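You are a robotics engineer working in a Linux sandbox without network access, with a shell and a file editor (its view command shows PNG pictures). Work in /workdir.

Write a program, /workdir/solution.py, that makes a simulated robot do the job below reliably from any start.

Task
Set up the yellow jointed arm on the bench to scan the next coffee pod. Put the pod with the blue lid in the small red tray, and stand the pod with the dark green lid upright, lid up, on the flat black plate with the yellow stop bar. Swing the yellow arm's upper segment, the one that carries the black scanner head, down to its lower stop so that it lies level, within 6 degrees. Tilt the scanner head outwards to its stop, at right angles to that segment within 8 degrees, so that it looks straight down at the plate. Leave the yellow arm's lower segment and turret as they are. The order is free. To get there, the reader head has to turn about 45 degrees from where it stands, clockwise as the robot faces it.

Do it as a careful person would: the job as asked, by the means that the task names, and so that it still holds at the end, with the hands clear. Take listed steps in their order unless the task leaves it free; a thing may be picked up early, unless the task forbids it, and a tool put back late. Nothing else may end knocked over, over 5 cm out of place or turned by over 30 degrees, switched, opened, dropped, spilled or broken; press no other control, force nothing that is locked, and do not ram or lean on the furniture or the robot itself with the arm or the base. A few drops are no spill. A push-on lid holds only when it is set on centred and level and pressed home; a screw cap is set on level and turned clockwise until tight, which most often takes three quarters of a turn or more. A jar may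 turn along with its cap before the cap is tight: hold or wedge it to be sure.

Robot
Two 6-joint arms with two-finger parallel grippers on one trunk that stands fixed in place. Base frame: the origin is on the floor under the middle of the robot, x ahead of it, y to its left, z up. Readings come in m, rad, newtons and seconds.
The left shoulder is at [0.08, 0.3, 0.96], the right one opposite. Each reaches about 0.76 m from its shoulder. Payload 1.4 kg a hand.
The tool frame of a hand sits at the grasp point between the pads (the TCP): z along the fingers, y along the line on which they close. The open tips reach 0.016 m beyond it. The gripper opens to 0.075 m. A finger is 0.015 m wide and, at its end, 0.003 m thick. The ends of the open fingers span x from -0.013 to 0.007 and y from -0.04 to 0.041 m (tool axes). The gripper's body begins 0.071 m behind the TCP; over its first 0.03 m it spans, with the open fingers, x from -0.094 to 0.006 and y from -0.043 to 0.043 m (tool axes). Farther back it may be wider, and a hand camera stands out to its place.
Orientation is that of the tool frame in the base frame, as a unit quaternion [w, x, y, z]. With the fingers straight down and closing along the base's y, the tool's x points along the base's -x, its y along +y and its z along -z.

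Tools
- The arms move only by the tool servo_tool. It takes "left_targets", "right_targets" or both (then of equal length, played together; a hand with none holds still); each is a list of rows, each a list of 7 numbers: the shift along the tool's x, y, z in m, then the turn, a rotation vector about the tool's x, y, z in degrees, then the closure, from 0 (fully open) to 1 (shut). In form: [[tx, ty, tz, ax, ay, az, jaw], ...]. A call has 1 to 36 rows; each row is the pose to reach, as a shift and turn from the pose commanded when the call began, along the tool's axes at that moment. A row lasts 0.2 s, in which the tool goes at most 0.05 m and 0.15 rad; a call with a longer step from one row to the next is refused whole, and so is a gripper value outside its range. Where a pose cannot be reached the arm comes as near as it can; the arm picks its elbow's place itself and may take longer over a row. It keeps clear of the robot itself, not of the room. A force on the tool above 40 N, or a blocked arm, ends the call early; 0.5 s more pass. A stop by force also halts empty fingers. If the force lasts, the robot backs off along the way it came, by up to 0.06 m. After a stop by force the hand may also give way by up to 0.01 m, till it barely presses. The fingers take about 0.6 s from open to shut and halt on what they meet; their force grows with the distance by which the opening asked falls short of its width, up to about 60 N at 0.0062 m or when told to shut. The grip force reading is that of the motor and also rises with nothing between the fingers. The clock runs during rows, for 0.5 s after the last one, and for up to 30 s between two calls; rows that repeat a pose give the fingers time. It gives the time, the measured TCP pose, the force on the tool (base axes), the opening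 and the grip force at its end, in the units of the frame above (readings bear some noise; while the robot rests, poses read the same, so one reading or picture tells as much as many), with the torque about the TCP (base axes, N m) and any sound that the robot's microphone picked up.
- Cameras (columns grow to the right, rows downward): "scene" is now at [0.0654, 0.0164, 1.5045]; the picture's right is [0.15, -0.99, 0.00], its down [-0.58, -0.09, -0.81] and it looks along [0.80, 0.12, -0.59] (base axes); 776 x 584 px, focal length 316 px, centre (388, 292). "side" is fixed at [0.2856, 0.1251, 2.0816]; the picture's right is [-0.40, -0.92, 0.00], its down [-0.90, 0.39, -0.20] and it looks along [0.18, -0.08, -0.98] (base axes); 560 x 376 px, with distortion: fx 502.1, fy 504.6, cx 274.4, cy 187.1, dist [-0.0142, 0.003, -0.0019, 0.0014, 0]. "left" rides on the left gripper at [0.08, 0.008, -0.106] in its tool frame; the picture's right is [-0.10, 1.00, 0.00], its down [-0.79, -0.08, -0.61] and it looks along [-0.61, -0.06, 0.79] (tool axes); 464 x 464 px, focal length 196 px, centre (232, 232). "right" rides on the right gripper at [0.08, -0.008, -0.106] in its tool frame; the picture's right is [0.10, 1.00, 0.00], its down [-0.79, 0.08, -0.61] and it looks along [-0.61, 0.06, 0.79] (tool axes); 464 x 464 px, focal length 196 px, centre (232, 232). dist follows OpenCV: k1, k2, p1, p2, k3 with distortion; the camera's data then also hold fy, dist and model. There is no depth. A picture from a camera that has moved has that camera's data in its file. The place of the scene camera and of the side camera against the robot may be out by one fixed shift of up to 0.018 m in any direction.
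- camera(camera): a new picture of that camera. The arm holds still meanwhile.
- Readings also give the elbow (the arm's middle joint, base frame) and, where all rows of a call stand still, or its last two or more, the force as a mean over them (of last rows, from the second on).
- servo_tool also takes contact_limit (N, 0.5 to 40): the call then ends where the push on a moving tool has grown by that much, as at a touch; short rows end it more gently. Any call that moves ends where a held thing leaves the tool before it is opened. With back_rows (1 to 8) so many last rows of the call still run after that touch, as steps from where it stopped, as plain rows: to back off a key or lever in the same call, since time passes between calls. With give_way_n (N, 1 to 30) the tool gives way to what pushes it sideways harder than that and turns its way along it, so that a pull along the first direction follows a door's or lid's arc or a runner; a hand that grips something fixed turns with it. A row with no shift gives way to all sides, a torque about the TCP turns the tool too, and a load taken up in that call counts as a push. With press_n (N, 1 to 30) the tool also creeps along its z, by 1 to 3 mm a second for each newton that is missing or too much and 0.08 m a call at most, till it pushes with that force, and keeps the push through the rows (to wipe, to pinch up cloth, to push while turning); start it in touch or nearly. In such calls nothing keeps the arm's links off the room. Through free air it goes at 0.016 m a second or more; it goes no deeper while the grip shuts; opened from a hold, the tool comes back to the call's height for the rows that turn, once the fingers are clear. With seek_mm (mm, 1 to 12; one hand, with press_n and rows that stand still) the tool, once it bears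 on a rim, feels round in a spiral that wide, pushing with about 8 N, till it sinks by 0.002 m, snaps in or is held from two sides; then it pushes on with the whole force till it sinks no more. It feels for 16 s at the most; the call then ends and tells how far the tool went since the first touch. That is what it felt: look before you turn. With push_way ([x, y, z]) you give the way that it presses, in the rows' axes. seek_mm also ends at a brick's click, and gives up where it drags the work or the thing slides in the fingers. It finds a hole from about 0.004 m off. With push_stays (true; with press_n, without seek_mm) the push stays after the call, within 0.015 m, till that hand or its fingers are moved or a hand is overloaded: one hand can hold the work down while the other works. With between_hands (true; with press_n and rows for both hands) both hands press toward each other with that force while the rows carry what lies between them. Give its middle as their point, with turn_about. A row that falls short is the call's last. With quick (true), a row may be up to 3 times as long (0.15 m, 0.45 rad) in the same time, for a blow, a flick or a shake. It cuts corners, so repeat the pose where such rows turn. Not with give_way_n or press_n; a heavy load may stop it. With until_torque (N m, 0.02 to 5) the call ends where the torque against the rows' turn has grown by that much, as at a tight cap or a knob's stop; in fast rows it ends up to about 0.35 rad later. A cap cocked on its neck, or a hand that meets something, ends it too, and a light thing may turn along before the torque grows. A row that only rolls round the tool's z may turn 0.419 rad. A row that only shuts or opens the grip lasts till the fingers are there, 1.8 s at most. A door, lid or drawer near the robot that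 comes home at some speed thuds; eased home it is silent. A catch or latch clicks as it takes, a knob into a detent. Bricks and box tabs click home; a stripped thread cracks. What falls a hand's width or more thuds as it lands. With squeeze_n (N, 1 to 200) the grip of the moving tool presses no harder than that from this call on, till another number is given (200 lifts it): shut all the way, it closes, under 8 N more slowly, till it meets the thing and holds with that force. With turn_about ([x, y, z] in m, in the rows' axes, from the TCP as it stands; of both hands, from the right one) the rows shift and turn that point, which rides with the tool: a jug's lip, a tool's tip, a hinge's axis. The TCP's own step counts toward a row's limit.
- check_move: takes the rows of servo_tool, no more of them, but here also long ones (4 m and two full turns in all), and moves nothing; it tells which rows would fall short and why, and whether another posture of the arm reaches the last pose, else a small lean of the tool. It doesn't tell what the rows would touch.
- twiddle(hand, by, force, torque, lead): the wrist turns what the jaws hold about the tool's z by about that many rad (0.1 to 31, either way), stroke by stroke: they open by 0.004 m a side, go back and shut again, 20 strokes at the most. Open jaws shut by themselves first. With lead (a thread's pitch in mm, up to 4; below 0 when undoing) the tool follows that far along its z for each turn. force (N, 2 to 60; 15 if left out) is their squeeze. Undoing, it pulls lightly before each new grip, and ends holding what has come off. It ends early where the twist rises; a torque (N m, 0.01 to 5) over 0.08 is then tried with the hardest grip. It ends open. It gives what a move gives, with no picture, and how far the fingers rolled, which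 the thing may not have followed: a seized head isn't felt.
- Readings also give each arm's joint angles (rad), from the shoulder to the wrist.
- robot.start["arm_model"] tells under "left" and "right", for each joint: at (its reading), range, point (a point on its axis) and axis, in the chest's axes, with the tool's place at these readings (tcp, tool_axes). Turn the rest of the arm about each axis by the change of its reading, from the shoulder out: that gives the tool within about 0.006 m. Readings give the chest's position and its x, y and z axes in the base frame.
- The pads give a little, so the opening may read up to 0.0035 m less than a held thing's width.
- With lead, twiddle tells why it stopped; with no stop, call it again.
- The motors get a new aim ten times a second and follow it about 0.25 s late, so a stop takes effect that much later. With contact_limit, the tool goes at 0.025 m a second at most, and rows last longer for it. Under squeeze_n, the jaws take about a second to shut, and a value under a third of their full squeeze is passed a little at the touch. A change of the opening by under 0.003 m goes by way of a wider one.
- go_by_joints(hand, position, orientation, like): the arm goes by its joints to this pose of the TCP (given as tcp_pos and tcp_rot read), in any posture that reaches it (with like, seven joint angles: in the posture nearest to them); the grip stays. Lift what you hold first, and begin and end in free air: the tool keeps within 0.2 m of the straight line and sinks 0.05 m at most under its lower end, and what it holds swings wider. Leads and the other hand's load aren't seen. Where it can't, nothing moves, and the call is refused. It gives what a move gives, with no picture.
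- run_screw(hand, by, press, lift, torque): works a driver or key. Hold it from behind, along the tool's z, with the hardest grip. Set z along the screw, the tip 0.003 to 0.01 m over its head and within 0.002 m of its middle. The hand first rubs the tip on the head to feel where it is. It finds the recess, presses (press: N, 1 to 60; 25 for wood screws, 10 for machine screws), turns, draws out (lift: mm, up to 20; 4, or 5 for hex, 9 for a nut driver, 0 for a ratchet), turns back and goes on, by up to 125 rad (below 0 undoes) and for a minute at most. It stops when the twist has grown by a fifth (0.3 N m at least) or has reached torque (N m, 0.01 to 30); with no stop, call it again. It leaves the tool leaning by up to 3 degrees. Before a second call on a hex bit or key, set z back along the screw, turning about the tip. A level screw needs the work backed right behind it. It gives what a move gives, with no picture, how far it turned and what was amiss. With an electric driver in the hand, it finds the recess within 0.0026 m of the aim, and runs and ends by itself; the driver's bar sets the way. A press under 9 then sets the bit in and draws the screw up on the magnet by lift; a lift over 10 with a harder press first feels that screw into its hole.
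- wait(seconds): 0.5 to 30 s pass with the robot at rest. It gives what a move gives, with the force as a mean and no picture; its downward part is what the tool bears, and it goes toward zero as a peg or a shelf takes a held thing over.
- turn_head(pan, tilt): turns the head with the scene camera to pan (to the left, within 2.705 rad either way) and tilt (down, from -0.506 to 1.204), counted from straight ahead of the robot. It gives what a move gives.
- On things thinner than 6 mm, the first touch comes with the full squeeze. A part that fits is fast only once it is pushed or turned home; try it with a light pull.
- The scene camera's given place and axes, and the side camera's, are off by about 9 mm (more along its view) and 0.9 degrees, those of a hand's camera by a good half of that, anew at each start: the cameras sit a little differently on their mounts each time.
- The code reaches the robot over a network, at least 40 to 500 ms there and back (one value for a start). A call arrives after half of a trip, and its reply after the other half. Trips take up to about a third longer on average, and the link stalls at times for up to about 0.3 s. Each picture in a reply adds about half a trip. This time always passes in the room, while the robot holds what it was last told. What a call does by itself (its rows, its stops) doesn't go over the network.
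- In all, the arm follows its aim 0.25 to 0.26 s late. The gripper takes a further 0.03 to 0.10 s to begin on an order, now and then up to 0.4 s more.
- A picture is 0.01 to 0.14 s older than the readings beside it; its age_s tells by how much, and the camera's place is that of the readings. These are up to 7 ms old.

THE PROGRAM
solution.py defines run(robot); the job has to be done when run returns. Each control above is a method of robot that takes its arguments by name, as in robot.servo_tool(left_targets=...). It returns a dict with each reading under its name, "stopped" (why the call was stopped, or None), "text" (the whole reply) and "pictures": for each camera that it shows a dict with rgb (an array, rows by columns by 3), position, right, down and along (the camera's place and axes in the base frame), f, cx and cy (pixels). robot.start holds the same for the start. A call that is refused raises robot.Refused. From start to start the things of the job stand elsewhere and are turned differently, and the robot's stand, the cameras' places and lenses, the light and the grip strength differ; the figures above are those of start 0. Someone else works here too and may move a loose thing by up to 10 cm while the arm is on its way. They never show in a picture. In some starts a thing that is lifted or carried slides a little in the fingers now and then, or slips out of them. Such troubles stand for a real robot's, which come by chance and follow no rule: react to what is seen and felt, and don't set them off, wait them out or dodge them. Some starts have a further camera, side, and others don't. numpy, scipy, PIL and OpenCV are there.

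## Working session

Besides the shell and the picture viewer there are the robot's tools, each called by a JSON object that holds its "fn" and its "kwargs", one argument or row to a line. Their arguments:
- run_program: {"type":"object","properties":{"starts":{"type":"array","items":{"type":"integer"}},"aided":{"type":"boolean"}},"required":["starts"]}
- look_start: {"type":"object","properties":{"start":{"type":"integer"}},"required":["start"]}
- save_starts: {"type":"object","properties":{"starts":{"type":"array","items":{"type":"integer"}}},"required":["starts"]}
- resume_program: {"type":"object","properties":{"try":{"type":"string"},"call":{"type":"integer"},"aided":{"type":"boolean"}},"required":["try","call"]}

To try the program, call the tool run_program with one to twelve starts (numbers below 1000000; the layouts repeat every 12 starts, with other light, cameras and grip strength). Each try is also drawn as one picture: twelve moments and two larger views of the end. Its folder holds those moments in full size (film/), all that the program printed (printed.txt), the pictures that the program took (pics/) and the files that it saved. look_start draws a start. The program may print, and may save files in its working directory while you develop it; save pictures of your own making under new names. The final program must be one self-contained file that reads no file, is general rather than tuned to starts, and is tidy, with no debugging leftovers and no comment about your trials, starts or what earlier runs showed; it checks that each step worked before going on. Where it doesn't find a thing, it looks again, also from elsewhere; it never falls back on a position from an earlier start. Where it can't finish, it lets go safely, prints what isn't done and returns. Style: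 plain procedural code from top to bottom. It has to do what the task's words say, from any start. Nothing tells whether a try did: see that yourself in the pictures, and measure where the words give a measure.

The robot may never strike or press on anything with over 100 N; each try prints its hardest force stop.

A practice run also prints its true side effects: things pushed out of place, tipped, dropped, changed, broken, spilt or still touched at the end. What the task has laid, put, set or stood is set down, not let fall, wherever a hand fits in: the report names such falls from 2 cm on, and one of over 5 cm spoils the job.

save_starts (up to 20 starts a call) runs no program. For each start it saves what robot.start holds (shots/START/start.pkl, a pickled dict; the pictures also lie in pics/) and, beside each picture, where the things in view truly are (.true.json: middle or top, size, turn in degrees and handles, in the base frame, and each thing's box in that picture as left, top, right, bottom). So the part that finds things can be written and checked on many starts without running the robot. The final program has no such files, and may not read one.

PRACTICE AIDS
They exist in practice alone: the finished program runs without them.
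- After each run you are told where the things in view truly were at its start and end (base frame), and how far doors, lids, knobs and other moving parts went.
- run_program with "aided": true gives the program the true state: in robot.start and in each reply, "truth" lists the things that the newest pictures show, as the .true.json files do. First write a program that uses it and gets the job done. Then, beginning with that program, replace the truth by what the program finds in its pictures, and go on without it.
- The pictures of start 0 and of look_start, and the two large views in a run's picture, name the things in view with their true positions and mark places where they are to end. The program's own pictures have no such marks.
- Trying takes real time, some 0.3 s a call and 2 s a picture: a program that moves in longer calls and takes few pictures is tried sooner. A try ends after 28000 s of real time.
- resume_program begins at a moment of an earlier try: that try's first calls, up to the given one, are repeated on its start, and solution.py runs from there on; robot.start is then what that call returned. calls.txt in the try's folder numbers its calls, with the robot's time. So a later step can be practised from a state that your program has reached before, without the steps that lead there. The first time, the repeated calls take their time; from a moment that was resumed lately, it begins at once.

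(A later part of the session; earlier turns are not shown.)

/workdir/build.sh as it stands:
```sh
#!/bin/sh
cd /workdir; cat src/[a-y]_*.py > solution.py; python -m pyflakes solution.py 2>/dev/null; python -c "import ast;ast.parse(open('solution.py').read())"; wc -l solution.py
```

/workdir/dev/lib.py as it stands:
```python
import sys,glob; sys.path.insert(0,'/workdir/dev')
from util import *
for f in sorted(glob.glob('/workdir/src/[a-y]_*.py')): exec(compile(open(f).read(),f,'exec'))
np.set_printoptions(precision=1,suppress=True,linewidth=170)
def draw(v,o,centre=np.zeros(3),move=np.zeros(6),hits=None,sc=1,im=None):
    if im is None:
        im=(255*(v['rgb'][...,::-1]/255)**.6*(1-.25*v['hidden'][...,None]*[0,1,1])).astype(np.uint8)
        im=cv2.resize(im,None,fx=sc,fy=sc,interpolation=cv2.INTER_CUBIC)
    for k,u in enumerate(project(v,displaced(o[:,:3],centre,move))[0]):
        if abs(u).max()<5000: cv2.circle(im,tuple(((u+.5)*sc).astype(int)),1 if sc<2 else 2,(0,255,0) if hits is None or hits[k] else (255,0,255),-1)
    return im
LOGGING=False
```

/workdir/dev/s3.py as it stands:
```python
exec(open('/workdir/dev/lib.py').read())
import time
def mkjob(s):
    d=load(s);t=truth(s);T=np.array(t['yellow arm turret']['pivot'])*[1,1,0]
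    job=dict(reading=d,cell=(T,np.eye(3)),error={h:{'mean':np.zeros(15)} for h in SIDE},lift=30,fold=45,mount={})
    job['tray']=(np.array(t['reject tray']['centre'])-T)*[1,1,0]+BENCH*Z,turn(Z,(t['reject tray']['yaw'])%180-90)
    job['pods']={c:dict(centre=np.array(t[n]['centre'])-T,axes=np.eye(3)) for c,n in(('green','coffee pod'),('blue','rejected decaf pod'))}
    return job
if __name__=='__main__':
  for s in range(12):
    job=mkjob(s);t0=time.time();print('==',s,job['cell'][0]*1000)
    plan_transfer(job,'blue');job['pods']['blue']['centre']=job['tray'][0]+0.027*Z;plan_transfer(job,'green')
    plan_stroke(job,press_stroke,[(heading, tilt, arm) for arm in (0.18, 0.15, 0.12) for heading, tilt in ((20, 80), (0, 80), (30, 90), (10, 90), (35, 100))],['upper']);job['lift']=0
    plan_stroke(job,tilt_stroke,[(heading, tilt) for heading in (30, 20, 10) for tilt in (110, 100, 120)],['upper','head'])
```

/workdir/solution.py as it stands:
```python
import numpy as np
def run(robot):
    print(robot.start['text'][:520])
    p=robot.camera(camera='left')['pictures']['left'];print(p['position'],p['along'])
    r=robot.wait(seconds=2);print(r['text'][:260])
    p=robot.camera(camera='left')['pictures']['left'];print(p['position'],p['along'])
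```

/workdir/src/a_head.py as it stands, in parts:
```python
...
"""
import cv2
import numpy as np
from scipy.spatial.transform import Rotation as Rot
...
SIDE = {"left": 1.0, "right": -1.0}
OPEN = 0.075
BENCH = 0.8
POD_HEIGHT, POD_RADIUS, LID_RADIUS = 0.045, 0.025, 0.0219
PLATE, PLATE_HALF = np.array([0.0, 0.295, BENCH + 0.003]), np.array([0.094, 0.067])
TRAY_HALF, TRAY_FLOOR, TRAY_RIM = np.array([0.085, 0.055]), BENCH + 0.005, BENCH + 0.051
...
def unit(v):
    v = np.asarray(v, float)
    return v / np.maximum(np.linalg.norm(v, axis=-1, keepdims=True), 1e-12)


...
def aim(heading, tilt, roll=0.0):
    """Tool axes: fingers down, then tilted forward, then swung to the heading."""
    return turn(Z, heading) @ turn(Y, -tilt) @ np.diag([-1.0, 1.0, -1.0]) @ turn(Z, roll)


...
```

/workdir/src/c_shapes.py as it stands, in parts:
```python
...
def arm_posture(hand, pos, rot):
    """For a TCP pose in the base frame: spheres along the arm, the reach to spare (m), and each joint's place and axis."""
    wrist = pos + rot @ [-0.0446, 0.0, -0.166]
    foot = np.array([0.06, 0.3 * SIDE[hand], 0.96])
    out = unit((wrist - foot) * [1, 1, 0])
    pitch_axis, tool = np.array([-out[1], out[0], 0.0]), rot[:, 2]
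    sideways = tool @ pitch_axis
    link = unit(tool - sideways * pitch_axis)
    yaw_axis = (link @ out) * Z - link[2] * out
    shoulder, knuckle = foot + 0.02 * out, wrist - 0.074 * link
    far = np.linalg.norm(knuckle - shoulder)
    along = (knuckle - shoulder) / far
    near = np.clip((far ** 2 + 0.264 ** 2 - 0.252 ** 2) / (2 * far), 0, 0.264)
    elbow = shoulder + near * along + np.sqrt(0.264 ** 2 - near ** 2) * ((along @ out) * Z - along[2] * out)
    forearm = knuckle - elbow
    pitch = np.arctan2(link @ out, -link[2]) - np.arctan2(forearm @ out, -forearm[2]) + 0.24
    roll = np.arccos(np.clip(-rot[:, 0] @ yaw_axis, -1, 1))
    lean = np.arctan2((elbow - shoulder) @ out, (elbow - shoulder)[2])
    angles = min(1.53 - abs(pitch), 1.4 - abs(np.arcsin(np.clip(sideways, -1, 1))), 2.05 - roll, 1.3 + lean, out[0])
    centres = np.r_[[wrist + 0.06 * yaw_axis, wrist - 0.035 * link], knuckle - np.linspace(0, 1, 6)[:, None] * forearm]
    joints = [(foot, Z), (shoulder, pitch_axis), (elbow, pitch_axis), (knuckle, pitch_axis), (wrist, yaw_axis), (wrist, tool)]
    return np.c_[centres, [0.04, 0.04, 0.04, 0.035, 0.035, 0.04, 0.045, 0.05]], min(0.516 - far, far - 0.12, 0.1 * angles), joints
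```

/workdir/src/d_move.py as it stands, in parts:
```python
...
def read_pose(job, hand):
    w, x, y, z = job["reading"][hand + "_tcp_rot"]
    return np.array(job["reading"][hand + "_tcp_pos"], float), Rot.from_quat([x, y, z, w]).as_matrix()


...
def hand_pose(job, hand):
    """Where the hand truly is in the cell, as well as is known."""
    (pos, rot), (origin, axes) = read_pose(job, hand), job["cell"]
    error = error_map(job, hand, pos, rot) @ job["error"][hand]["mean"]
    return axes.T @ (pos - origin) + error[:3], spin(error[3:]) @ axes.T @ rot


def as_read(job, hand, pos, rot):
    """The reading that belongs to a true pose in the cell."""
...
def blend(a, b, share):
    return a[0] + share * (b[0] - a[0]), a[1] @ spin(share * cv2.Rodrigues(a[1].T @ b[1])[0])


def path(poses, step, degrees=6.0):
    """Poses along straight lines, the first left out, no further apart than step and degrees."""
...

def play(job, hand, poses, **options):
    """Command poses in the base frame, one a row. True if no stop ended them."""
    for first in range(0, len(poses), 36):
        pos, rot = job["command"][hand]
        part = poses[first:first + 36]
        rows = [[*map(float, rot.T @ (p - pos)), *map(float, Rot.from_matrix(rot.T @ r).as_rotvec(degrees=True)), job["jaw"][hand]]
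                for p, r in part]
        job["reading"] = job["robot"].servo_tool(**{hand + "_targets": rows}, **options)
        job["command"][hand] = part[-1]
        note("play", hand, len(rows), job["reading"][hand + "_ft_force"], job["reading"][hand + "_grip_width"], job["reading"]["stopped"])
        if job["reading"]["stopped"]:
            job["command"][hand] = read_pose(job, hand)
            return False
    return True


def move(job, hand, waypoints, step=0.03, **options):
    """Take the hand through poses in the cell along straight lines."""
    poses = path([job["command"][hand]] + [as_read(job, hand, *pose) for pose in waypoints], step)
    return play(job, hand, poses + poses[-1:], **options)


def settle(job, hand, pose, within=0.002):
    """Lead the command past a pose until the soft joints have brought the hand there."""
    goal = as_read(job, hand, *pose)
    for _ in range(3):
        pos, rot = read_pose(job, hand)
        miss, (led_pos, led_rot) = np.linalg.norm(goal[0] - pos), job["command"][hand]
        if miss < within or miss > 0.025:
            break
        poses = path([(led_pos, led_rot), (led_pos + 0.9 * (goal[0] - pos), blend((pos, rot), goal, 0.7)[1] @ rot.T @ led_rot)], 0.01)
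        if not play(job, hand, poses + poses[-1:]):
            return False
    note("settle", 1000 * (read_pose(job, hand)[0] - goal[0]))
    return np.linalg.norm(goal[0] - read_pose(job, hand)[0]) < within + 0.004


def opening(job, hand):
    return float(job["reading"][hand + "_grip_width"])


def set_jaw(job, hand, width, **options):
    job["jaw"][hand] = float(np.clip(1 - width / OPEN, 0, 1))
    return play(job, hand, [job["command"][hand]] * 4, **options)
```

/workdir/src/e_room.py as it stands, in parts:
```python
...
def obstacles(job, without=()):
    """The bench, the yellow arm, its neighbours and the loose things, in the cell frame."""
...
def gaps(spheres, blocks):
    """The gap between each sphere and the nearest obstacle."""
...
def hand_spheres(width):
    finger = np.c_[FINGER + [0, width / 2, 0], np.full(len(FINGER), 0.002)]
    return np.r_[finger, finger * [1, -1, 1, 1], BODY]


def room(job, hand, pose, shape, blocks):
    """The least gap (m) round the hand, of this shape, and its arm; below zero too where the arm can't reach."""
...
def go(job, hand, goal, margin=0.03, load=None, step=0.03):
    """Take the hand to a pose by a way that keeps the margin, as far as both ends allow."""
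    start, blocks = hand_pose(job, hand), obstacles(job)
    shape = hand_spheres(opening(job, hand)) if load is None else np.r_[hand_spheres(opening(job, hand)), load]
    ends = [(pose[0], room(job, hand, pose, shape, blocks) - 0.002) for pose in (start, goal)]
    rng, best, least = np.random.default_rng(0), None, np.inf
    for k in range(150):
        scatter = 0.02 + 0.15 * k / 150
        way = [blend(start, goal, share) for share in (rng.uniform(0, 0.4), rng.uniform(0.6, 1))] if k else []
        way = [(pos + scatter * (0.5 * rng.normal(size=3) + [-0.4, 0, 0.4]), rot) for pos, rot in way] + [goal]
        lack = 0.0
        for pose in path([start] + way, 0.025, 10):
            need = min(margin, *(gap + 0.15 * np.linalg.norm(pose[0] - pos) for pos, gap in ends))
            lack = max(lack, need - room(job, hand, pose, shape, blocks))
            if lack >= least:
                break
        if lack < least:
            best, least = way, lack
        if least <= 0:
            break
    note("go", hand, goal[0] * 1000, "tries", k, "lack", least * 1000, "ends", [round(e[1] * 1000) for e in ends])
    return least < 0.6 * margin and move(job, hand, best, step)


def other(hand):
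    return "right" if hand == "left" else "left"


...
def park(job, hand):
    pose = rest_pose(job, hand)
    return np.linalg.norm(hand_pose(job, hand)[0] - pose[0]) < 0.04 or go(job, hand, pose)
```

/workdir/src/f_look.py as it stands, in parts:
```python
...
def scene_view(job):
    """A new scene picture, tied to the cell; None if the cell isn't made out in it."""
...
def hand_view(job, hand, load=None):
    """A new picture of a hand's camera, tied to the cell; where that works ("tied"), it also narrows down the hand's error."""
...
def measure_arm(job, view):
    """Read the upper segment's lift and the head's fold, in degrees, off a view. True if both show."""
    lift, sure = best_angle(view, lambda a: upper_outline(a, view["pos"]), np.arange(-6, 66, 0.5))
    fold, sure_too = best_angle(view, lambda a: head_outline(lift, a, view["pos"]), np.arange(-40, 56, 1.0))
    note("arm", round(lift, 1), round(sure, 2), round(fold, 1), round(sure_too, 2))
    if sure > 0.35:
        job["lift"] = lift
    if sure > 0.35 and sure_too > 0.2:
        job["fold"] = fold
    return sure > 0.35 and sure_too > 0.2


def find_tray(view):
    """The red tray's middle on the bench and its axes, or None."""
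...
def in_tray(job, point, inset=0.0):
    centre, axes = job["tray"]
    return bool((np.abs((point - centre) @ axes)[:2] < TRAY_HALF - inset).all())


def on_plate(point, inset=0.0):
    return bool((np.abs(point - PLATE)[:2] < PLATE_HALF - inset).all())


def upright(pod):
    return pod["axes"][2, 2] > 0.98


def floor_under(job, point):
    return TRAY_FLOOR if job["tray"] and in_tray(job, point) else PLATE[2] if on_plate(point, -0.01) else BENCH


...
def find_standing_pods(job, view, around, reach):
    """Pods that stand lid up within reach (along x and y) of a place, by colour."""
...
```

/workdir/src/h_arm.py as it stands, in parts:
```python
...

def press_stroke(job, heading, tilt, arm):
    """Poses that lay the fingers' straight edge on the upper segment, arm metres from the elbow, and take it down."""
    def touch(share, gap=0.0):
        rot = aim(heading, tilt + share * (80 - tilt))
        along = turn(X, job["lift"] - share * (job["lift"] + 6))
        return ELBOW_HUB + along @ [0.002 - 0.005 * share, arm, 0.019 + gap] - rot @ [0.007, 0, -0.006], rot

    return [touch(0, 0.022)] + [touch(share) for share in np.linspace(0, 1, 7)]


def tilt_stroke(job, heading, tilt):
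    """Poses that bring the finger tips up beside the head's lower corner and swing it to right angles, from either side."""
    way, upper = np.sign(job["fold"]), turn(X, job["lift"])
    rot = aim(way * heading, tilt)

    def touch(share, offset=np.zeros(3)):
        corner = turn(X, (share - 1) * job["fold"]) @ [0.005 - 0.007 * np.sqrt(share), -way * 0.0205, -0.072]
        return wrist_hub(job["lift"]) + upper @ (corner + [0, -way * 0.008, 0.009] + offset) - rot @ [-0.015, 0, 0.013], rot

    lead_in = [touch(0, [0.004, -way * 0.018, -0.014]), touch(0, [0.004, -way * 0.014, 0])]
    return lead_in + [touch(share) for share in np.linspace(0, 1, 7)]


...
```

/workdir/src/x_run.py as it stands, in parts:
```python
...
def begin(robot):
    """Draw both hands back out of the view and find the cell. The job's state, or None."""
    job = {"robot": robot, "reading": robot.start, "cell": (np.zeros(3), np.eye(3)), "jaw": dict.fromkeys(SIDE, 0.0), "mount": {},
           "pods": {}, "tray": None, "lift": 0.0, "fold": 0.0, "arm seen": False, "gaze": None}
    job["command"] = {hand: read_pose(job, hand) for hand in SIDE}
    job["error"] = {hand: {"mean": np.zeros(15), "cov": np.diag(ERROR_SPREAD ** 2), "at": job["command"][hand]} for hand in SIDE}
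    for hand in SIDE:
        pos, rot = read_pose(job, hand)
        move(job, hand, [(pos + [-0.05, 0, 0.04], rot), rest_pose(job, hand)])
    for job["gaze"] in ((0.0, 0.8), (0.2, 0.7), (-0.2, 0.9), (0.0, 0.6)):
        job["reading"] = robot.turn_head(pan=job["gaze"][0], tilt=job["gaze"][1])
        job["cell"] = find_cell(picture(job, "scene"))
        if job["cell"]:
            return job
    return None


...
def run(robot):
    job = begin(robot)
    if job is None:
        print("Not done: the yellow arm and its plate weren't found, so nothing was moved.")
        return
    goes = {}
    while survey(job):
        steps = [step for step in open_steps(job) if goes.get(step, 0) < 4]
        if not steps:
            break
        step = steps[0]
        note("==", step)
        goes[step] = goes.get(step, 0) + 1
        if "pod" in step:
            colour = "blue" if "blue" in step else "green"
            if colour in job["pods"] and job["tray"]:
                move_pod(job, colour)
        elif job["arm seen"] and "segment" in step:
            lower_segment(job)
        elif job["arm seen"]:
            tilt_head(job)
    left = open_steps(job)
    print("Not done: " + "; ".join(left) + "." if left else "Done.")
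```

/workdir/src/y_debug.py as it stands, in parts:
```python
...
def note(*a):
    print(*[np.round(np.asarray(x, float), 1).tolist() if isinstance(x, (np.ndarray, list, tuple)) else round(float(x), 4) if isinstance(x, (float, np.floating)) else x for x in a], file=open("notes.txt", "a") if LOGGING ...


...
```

```bash
cd /workdir && python3 - <<'E'
import re
def sub(f,a,b):
    s=open(f).read(); assert s.count(a)==1,(f,a,s.count(a)); open(f,'w').write(s.replace(a,b))
sub('src/a_head.py','import cv2\n','import re\n\nimport cv2\n')
sub('src/c_shapes.py','min(0.516 - far,','min(0.511 - far,')
s=open('src/d_move.py').read()
a=s.index('def play(');b=s.index('def move(')
s=s[:a]+'''def play(job, hand, poses, **options):
    """Command poses in the base frame, one a row, as far as the arm reaches. True if it came to the last."""
    for first in range(0, len(poses), 36):
        pos, rot = job["command"][hand]
        part = poses[first:first + 36]
        rows = [[*map(float, rot.T @ (p - pos)), *map(float, Rot.from_matrix(rot.T @ r).as_rotvec(degrees=True)), job["jaw"][hand]]
                for p, r in part]
        short = np.abs(rows)[:, :6].max() > 1e-6 and re.search(r"short: row (\\d+)", job["robot"].check_move(**{hand + "_targets": rows})["text"])
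        count = int(short.group(1)) - 1 if short else len(rows)
        if short:
            note("SHORT", short.string[:200])
        if count:
            job["reading"] = job["robot"].servo_tool(**{hand + "_targets": rows[:count]}, **options)
            stopped = job["reading"]["stopped"] or "out of reach" in job["reading"]["text"]
            job["command"][hand] = read_pose(job, hand) if stopped else part[count - 1]
            note("play", hand, count, job["reading"][hand + "_ft_force"], job["reading"][hand + "_grip_width"], *(["STOP", stopped] if stopped else []))
        if short or stopped:
            return False
    return True


'''+s[b:]
a=s.index('def settle(');b=s.index('def opening(')
s=s[:a]+'''def settle(job, hand, pose, within=0.002, most=0.025):
    """Lead the command past a pose, by so much at the most, until the soft joints have brought the hand there."""
    goal = as_read(job, hand, *pose)
    for _ in range(8):
        (pos, rot), (led_pos, led_rot) = read_pose(job, hand), job["command"][hand]
        led = led_pos + 0.9 * (goal[0] - pos), blend((pos, rot), goal, 0.7)[1] @ rot.T @ led_rot
        if np.linalg.norm(goal[0] - pos) < within or np.linalg.norm(led[0] - goal[0]) > most:
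            break
        poses = path([(led_pos, led_rot), led], 0.01)
        if not play(job, hand, poses + poses[-1:]):
            break
    note("settle", _, 1000 * (read_pose(job, hand)[0] - goal[0]), "lead", 1000 * (job["command"][hand][0] - goal[0]))
    return np.linalg.norm(goal[0] - read_pose(job, hand)[0]) < within + 0.005


'''+s[b:]
open('src/d_move.py','w').write(s)
sub('src/e_room.py','''    start, blocks = hand_pose(job, hand), obstacles(job)
''','''    if np.linalg.norm(job["command"][hand][0] - read_pose(job, hand)[0]) > 0.03:
        note("RESYNC")
        job["command"][hand] = read_pose(job, hand)
    start, blocks = hand_pose(job, hand), obstacles(job)
''')
sub('src/f_look.py','job["fold"] = fold','job["fold"] = fold + 1.0')
sub('src/h_arm.py','''    return lead_in + [touch(share) for share in np.linspace(0, 1, 7)]''','''    return lead_in + [touch(share, [0, way * GIVE, 0]) for share in np.linspace(0, 1, 7)]''')
sub('src/h_arm.py','''def press_stroke(''','''GIVE = 0.005  # how far the finger tips stay behind their reading when they push the head


def press_stroke(''')
E
cat > src/g_pods.py <<'E'


# ---- The pods.

GRIP_DEPTH, SQUEEZE, CARRY_GAP = 0.008, 15.0, 0.022


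def hover(pose):
    return pose[0] + 0.05 * Z - 0.02 * unit(pose[1][:, 2] * [1, 1, 0]), pose[1]


def get_bearings(job, hand):
    """Before a hand's first job: show its camera the plate and the foot, from well clear of both."""
    if hand in job["mount"] and job["error"][hand]["mean"].any():
        return True
    set_jaw(job, hand, OPEN)
    y, heading, tilt = (0.3, -20, 35) if hand == "left" else (0.17, 10, 40)
    for dx, dz, swing in ((0, 0, 0), (-0.02, 0.03, -15), (0.02, 0.02, 15)):
        pose = np.array([-0.14 + dx, y, BENCH + 0.18 + dz]), aim(heading + swing, tilt)
        if go(job, hand, pose, 0.05) and hand_view(job, hand)["tied"]:
            return True
    return False


def carry_level(job, point):
    """The height of a carried pod's foot above this place."""
    return (TRAY_RIM if in_tray(job, point) else PLATE[2]) + CARRY_GAP


def ways_to_hold(job, hand, tilt, foot, width, colour):
    """The room at each heading for a hand that holds a pod standing here, comes to it and lifts it."""
    blocks, shape, ways = obstacles(job, [colour]), hand_spheres(width), []
    for heading in range(-110, 111, 10):
        pos, rot = foot + (POD_HEIGHT - GRIP_DEPTH) * Z, aim(heading, tilt)
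        gap = room(job, hand, (pos, rot), shape, blocks)
        if gap > 0.003:
            above = [hover((pos, rot)), (pos + (carry_level(job, foot) - foot[2] + 0.005) * Z, rot)]
            ways.append((min(gap, 0.017, *(room(job, hand, pose, shape, blocks) - 0.002 for pose in above)), heading))
    return [way for way in ways if way[0] > 0.003]


def goal_spots(job, colour):
    """Where the pod's foot may go, the best first."""
    if colour == "blue":
        centre, axes = job["tray"]
        spots = [centre + (TRAY_FLOOR - BENCH) * Z + along * axes[:, 0] for along in (0, -0.025, 0.025, -0.042, 0.042)]
    else:
        spots = [PLATE + [dx, dy, 0] for dx, dy in ((0, 0), (-0.02, -0.015), (-0.02, 0.015))]
    blocks = obstacles(job, [colour, "bench"])
    return [spot for spot in spots if gaps(np.r_[spot + 0.03 * Z, POD_RADIUS][None], blocks)[0] > 0.008]


def ways_to_put(job, hand, tilt, colour):
    """Each way to set the pod down at its goal: room, cost, heading and the place of its foot."""
    return [(gap, 0.001 * ((rank + 1) // 2) + 4e-5 * abs(heading + 30 * SIDE[hand]), heading, spot)
            for rank, spot in enumerate(goal_spots(job, colour)) for gap, heading in ways_to_hold(job, hand, tilt, spot, 0.06, colour)]


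def plan_transfer(job, colour):
    """The hand, its tilt and its heading at the pod that leave the most room there and at the goal; or None."""
    foot = job["pods"][colour]["centre"] - POD_HEIGHT / 2 * Z
    best, plan = -np.inf, None
    for hand in SIDE:
        for tilt in range(15, 56, 5):
            takes = ways_to_hold(job, hand, tilt, foot, OPEN, colour)
            for gap_there, cost, there, _ in ways_to_put(job, hand, tilt, colour) if takes else []:
                for gap_here, here in takes:
                    shunned = sum(hand == h and abs(tilt - t) < 10 and abs(here - a) < 20 for h, t, a in job["failed"])
                    score = (min(gap_here, gap_there) + 0.3 * (gap_here + gap_there) - cost - 1e-4 * abs(tilt - 35) - 0.003 * shunned
                             - 4e-5 * (abs(here - there) + abs(here + 30 * SIDE[hand])) + 0.002 * (hand in job["mount"]))
                    if score > best:
                        best, plan = score, (hand, tilt, here)
                        told = hand, tilt, here, there, gap_here * 1000, gap_there * 1000
    note("plan", colour, *(told if plan else ["none"]))
    return plan


def look_at_pod(job, hand, colour):
    """Place the pod anew from the hand's camera. True if it stands where it was thought to."""
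    view, before = hand_view(job, hand), job["pods"][colour]["centre"]
    pod = view["tied"] and find_standing_pods(job, view, before, (0.03, 0.03)).get(colour)
    if not pod:
        note("NOT SEEN", view["tied"])
        return False
    job["pods"][colour] = pod
    return np.linalg.norm(pod["centre"] - before) < 0.01


def holding(job, hand):
    return 0.03 < opening(job, hand) < 0.058


def withdraw(job, hand, width=OPEN):
    set_jaw(job, hand, width, squeeze_n=200)
    move(job, hand, [hover(hand_pose(job, hand))], 0.012)
    set_jaw(job, hand, OPEN)


def take_pod(job, hand, colour, rot):
    """Look from above, line up and grip the pod by its rim. The sphere that it fills in the tool frame, or None."""
    def grip(rise=0.0):
        return job["pods"][colour]["centre"] + (POD_HEIGHT / 2 - GRIP_DEPTH + rise) * Z, rot

    for extra in (0.04, 0.0):
        pos = hover(grip())[0] + extra * (Z - 0.5 * unit(rot[:, 2] * [1, 1, 0]))
        if extra and room(job, hand, (pos, rot), hand_spheres(OPEN), obstacles(job)) < 0.02:
            continue
        if not (go(job, hand, (pos, rot)) and look_at_pod(job, hand, colour)):
            return None
    if (move(job, hand, [grip(0.03)], 0.012) and settle(job, hand, grip(0.03), 0.005) and look_at_pod(job, hand, colour)
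            and move(job, hand, [grip()], 0.008) and settle(job, hand, grip())):
        set_jaw(job, hand, 0.0, squeeze_n=SQUEEZE)
        if holding(job, hand):
            pos, rot = hand_pose(job, hand)
            return np.r_[rot.T @ (job["pods"].pop(colour)["centre"] - pos), POD_RADIUS][None]
    withdraw(job, hand)
    return None


def held_over(load, spot, level, rot):
    """The hand's pose with the held pod's foot at this level over a spot."""
    return np.r_[spot[:2], level + POD_HEIGHT / 2] - rot @ load[0, :3], rot


def carry(job, hand, load, foot, rot):
    """Lift the held pod and bring it over a spot. True if it got there, still held."""
    pos, held = hand_pose(job, hand)
    centre = pos + held @ load[0, :3]
    lifted = held_over(load, centre, max(carry_level(job, centre), centre[2] - POD_HEIGHT / 2), held)
    if move(job, hand, [lifted], 0.012):
        settle(job, hand, lifted, 0.006)
    return (holding(job, hand) and go(job, hand, held_over(load, foot, carry_level(job, foot), rot), 0.016, load, 0.02)
            and holding(job, hand))


def set_down(job, hand, load, foot, rot):
    """Lower the held pod onto a spot. True if it stands there."""
    above, down = held_over(load, foot, carry_level(job, foot), rot), held_over(load, foot, foot[2] - 0.001, rot)
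    if move(job, hand, [above], 0.012) and move(job, hand, [down], 0.008):
        settle(job, hand, down, 0.002, 0.012)
    miss = hand_pose(job, hand)[0] - down[0]
    note("down", miss * 1000)
    return miss[2] < 0.016 and np.linalg.norm(miss[:2]) < 0.015


def tray_is_there(job, view):
    """Place the tray anew, from a hand's view or else with the head's camera. True if it has stayed."""
    before = job["tray"]
    tray = find_tray(view) if view["tied"] else None
    if tray is None:
        view = scene_view(job)
        tray = view and find_tray(view)
    job["tray"] = tray or before
    note("tray shift", tray and (tray[0] - before[0]) * 1000)
    return bool(tray) and np.linalg.norm(tray[0] - before[0]) < 0.01 and abs(tray[1][:, 0] @ before[1][:, 0]) > 0.99


def put_pod(job, hand, colour, load, tilt):
    """Carry the held pod to its goal and stand it there. The place of its foot, or None."""
    for _ in range(3):
        here = np.degrees(np.arctan2(*hand_pose(job, hand)[1][1::-1, 1])) - 90
        ways = ways_to_put(job, hand, tilt, colour)
        if not ways or not holding(job, hand):
            return None
        _, _, heading, foot = max(ways, key=lambda way: way[0] - way[1] - 4e-5 * abs(way[2] - here))
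        rot, tray = aim(heading, tilt), job["tray"]
        if not carry(job, hand, load, foot, rot):
            continue
        view = hand_view(job, hand, load)
        if colour == "blue":
            if not tray_is_there(job, view):
                continue
            foot = foot + job["tray"][0] - tray[0]
        if set_down(job, hand, load, foot, rot):
            return foot
    return None


def pod_in_place(job, colour):
    pod = job["pods"].get(colour)
    if pod is None:
        return False
    if colour == "blue":
        return bool(job["tray"]) and in_tray(job, pod["centre"], 0.015)
    return upright(pod) and on_plate(pod["centre"], 0.028)


def move_pod(job, colour):
    """One go at bringing a pod to its goal. Where that fails with the pod in the hand, it goes back to where it was."""
    plan = plan_transfer(job, colour)
    if plan and plan[0] not in job["mount"]:
        plan = get_bearings(job, plan[0]) and plan_transfer(job, colour)
    if not plan:
        return
    hand, tilt, heading = plan
    job["failed"].append(plan)
    park(job, other(hand))
    load = take_pod(job, hand, colour, aim(heading, tilt)) if get_bearings(job, hand) else None
    if load is None:
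        return
    pos, rot = hand_pose(job, hand)
    home = pos + rot @ load[0, :3] - POD_HEIGHT / 2 * Z
    foot = put_pod(job, hand, colour, load, tilt)
    if foot is None and holding(job, hand):
        if not carry(job, hand, load, home, rot):
            pos, rot = hand_pose(job, hand)
            home = pos + rot @ load[0, :3]
        foot = np.r_[home[:2], floor_under(job, home)]
        set_down(job, hand, load, foot, rot)
    if holding(job, hand):
        job["pods"][colour] = {"centre": foot + POD_HEIGHT / 2 * Z, "axes": np.eye(3)}
    else:
        note("LOST")
    withdraw(job, hand, 0.062)
E
sed -i 's/"arm seen": False, "gaze": None}/"arm seen": False, "gaze": None, "failed": []}/' src/x_run.py
sed -i "s/mount={})/mount={},failed=[])/" dev/s3.py
./build.sh; time python3 dev/s3.py | grep -v stroke | paste - - -
```

```text
1105 solution.py
== 0 [ 510. -130.    0.]	plan blue left 25 -30 -30 17.0 11.5437	plan green left 35 -60 -60 17.0 17.0
== 1 [ 510. -130.    0.]	plan blue left 35 -30 70 17.0 17.0	plan green left 35 -30 -30 17.0 17.0
== 2 [ 560. -230.    0.]	plan blue left 30 -60 -40 13.112 6.964	plan green right 40 0 20 17.0 17.0
== 3 [ 560. -230.    0.]	plan blue left 30 -20 60 17.0 16.9662	plan green right 40 30 30 17.0 17.0
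== 4 [ 510. -180.    0.]	plan blue left 30 -30 50 17.0 9.6733	plan green left 40 -70 -50 17.0 17.0
== 5 [ 560. -230.    0.]	plan blue left 30 -50 -30 17.0 10.7708	plan green right 40 30 30 16.8563 17.0
== 6 [ 510. -180.    0.]	plan blue left 35 70 70 15.7725 17.0	plan green left 40 -70 -30 17.0 17.0
== 7 [ 610. -280.    0.]	plan blue left 30 -70 -50 10.7869 10.0273	plan green right 45 30 30 17.0 17.0
== 8 [ 560. -230.    0.]	plan blue left 25 -40 -40 17.0 10.9861	plan green left 35 -30 -30 17.0 16.8228
== 9 [ 510. -130.    0.]	plan blue left 35 0 70 17.0 17.0	plan green left 35 -30 -30 17.0 17.0
== 10 [ 560. -180.    0.]	plan blue left 35 -60 60 13.9777 13.8658	plan green left 55 -70 -20 8.9495 17.0
== 11 [ 460. -130.    0.]	plan blue left 35 -30 70 17.0 17.0	plan green left 30 -30 -30 17.0 17.0
real	0m33.328s
user	0m33.426s
sys	0m0.064s
```

```bash
cd /workdir && python3 - <<'E'
def sub(f,a,b):
    s=open(f).read(); assert s.count(a)==1,(f,a,s.count(a)); open(f,'w').write(s.replace(a,b))
f='src/g_pods.py'
sub(f,'''            above = [hover((pos, rot)), (pos + (carry_level(job, foot) - foot[2] + 0.005) * Z, rot)]''',
'''            above = [hover((pos, rot)), (pos + (level - foot[2] + 0.005) * Z, rot)]''')
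sub(f,'''    blocks, shape, ways = obstacles(job, [colour]), hand_spheres(width), []
''','''    blocks, shape, ways = obstacles(job, [colour]), hand_spheres(width), []
    level = TRAY_RIM + CARRY_GAP if colour == "blue" else carry_level(job, foot)
''')
sub(f,'max(carry_level(job, centre), centre[2] - POD_HEIGHT / 2)','max(carry_level(job, centre), carry_level(job, foot), centre[2] - POD_HEIGHT / 2)')
sub('src/x_run.py','''    print("Not done: " + "; ".join(left) + "." if left else "Done.")''','''    print("Not done: " + "; ".join(left) + "." if left else "Done.", list(goes.values()))''')
E
./build.sh; time python3 dev/s3.py | grep -v stroke | paste - - - | cut -c24-
```

```text
1106 solution.py
]	plan blue left 25 -30 -30 17.0 11.5437	plan green left 35 -60 -60 17.0 17.0
]	plan blue left 35 -30 70 17.0 17.0	plan green left 35 -30 -30 17.0 17.0
]	plan blue left 35 -60 50 11.9777 9.5386	plan green right 40 0 20 17.0 17.0
]	plan blue left 30 -20 60 17.0 16.9662	plan green right 40 30 30 17.0 17.0
]	plan blue left 30 -30 50 17.0 9.6733	plan green left 40 -70 -50 17.0 17.0
]	plan blue left 30 -50 -30 17.0 10.7708	plan green right 40 30 30 16.8563 17.0
]	plan blue left 35 70 70 15.7725 17.0	plan green left 40 -70 -30 17.0 17.0
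]	plan blue left 30 -70 -50 10.7869 10.0273	plan green right 45 30 30 17.0 17.0
]	plan blue left 30 -30 -30 17.0 6.8033	plan green left 35 -30 -30 17.0 16.8228
]	plan blue left 35 0 70 17.0 17.0	plan green left 35 -30 -30 17.0 17.0
.]	plan blue left 35 -60 60 13.9777 13.8658	plan green left 55 -70 -20 8.9495 17.0
.]	plan blue left 35 -30 70 17.0 17.0	plan green left 30 -30 -30 17.0 17.0
real	0m34.509s
user	0m34.625s
sys	0m0.065s
```

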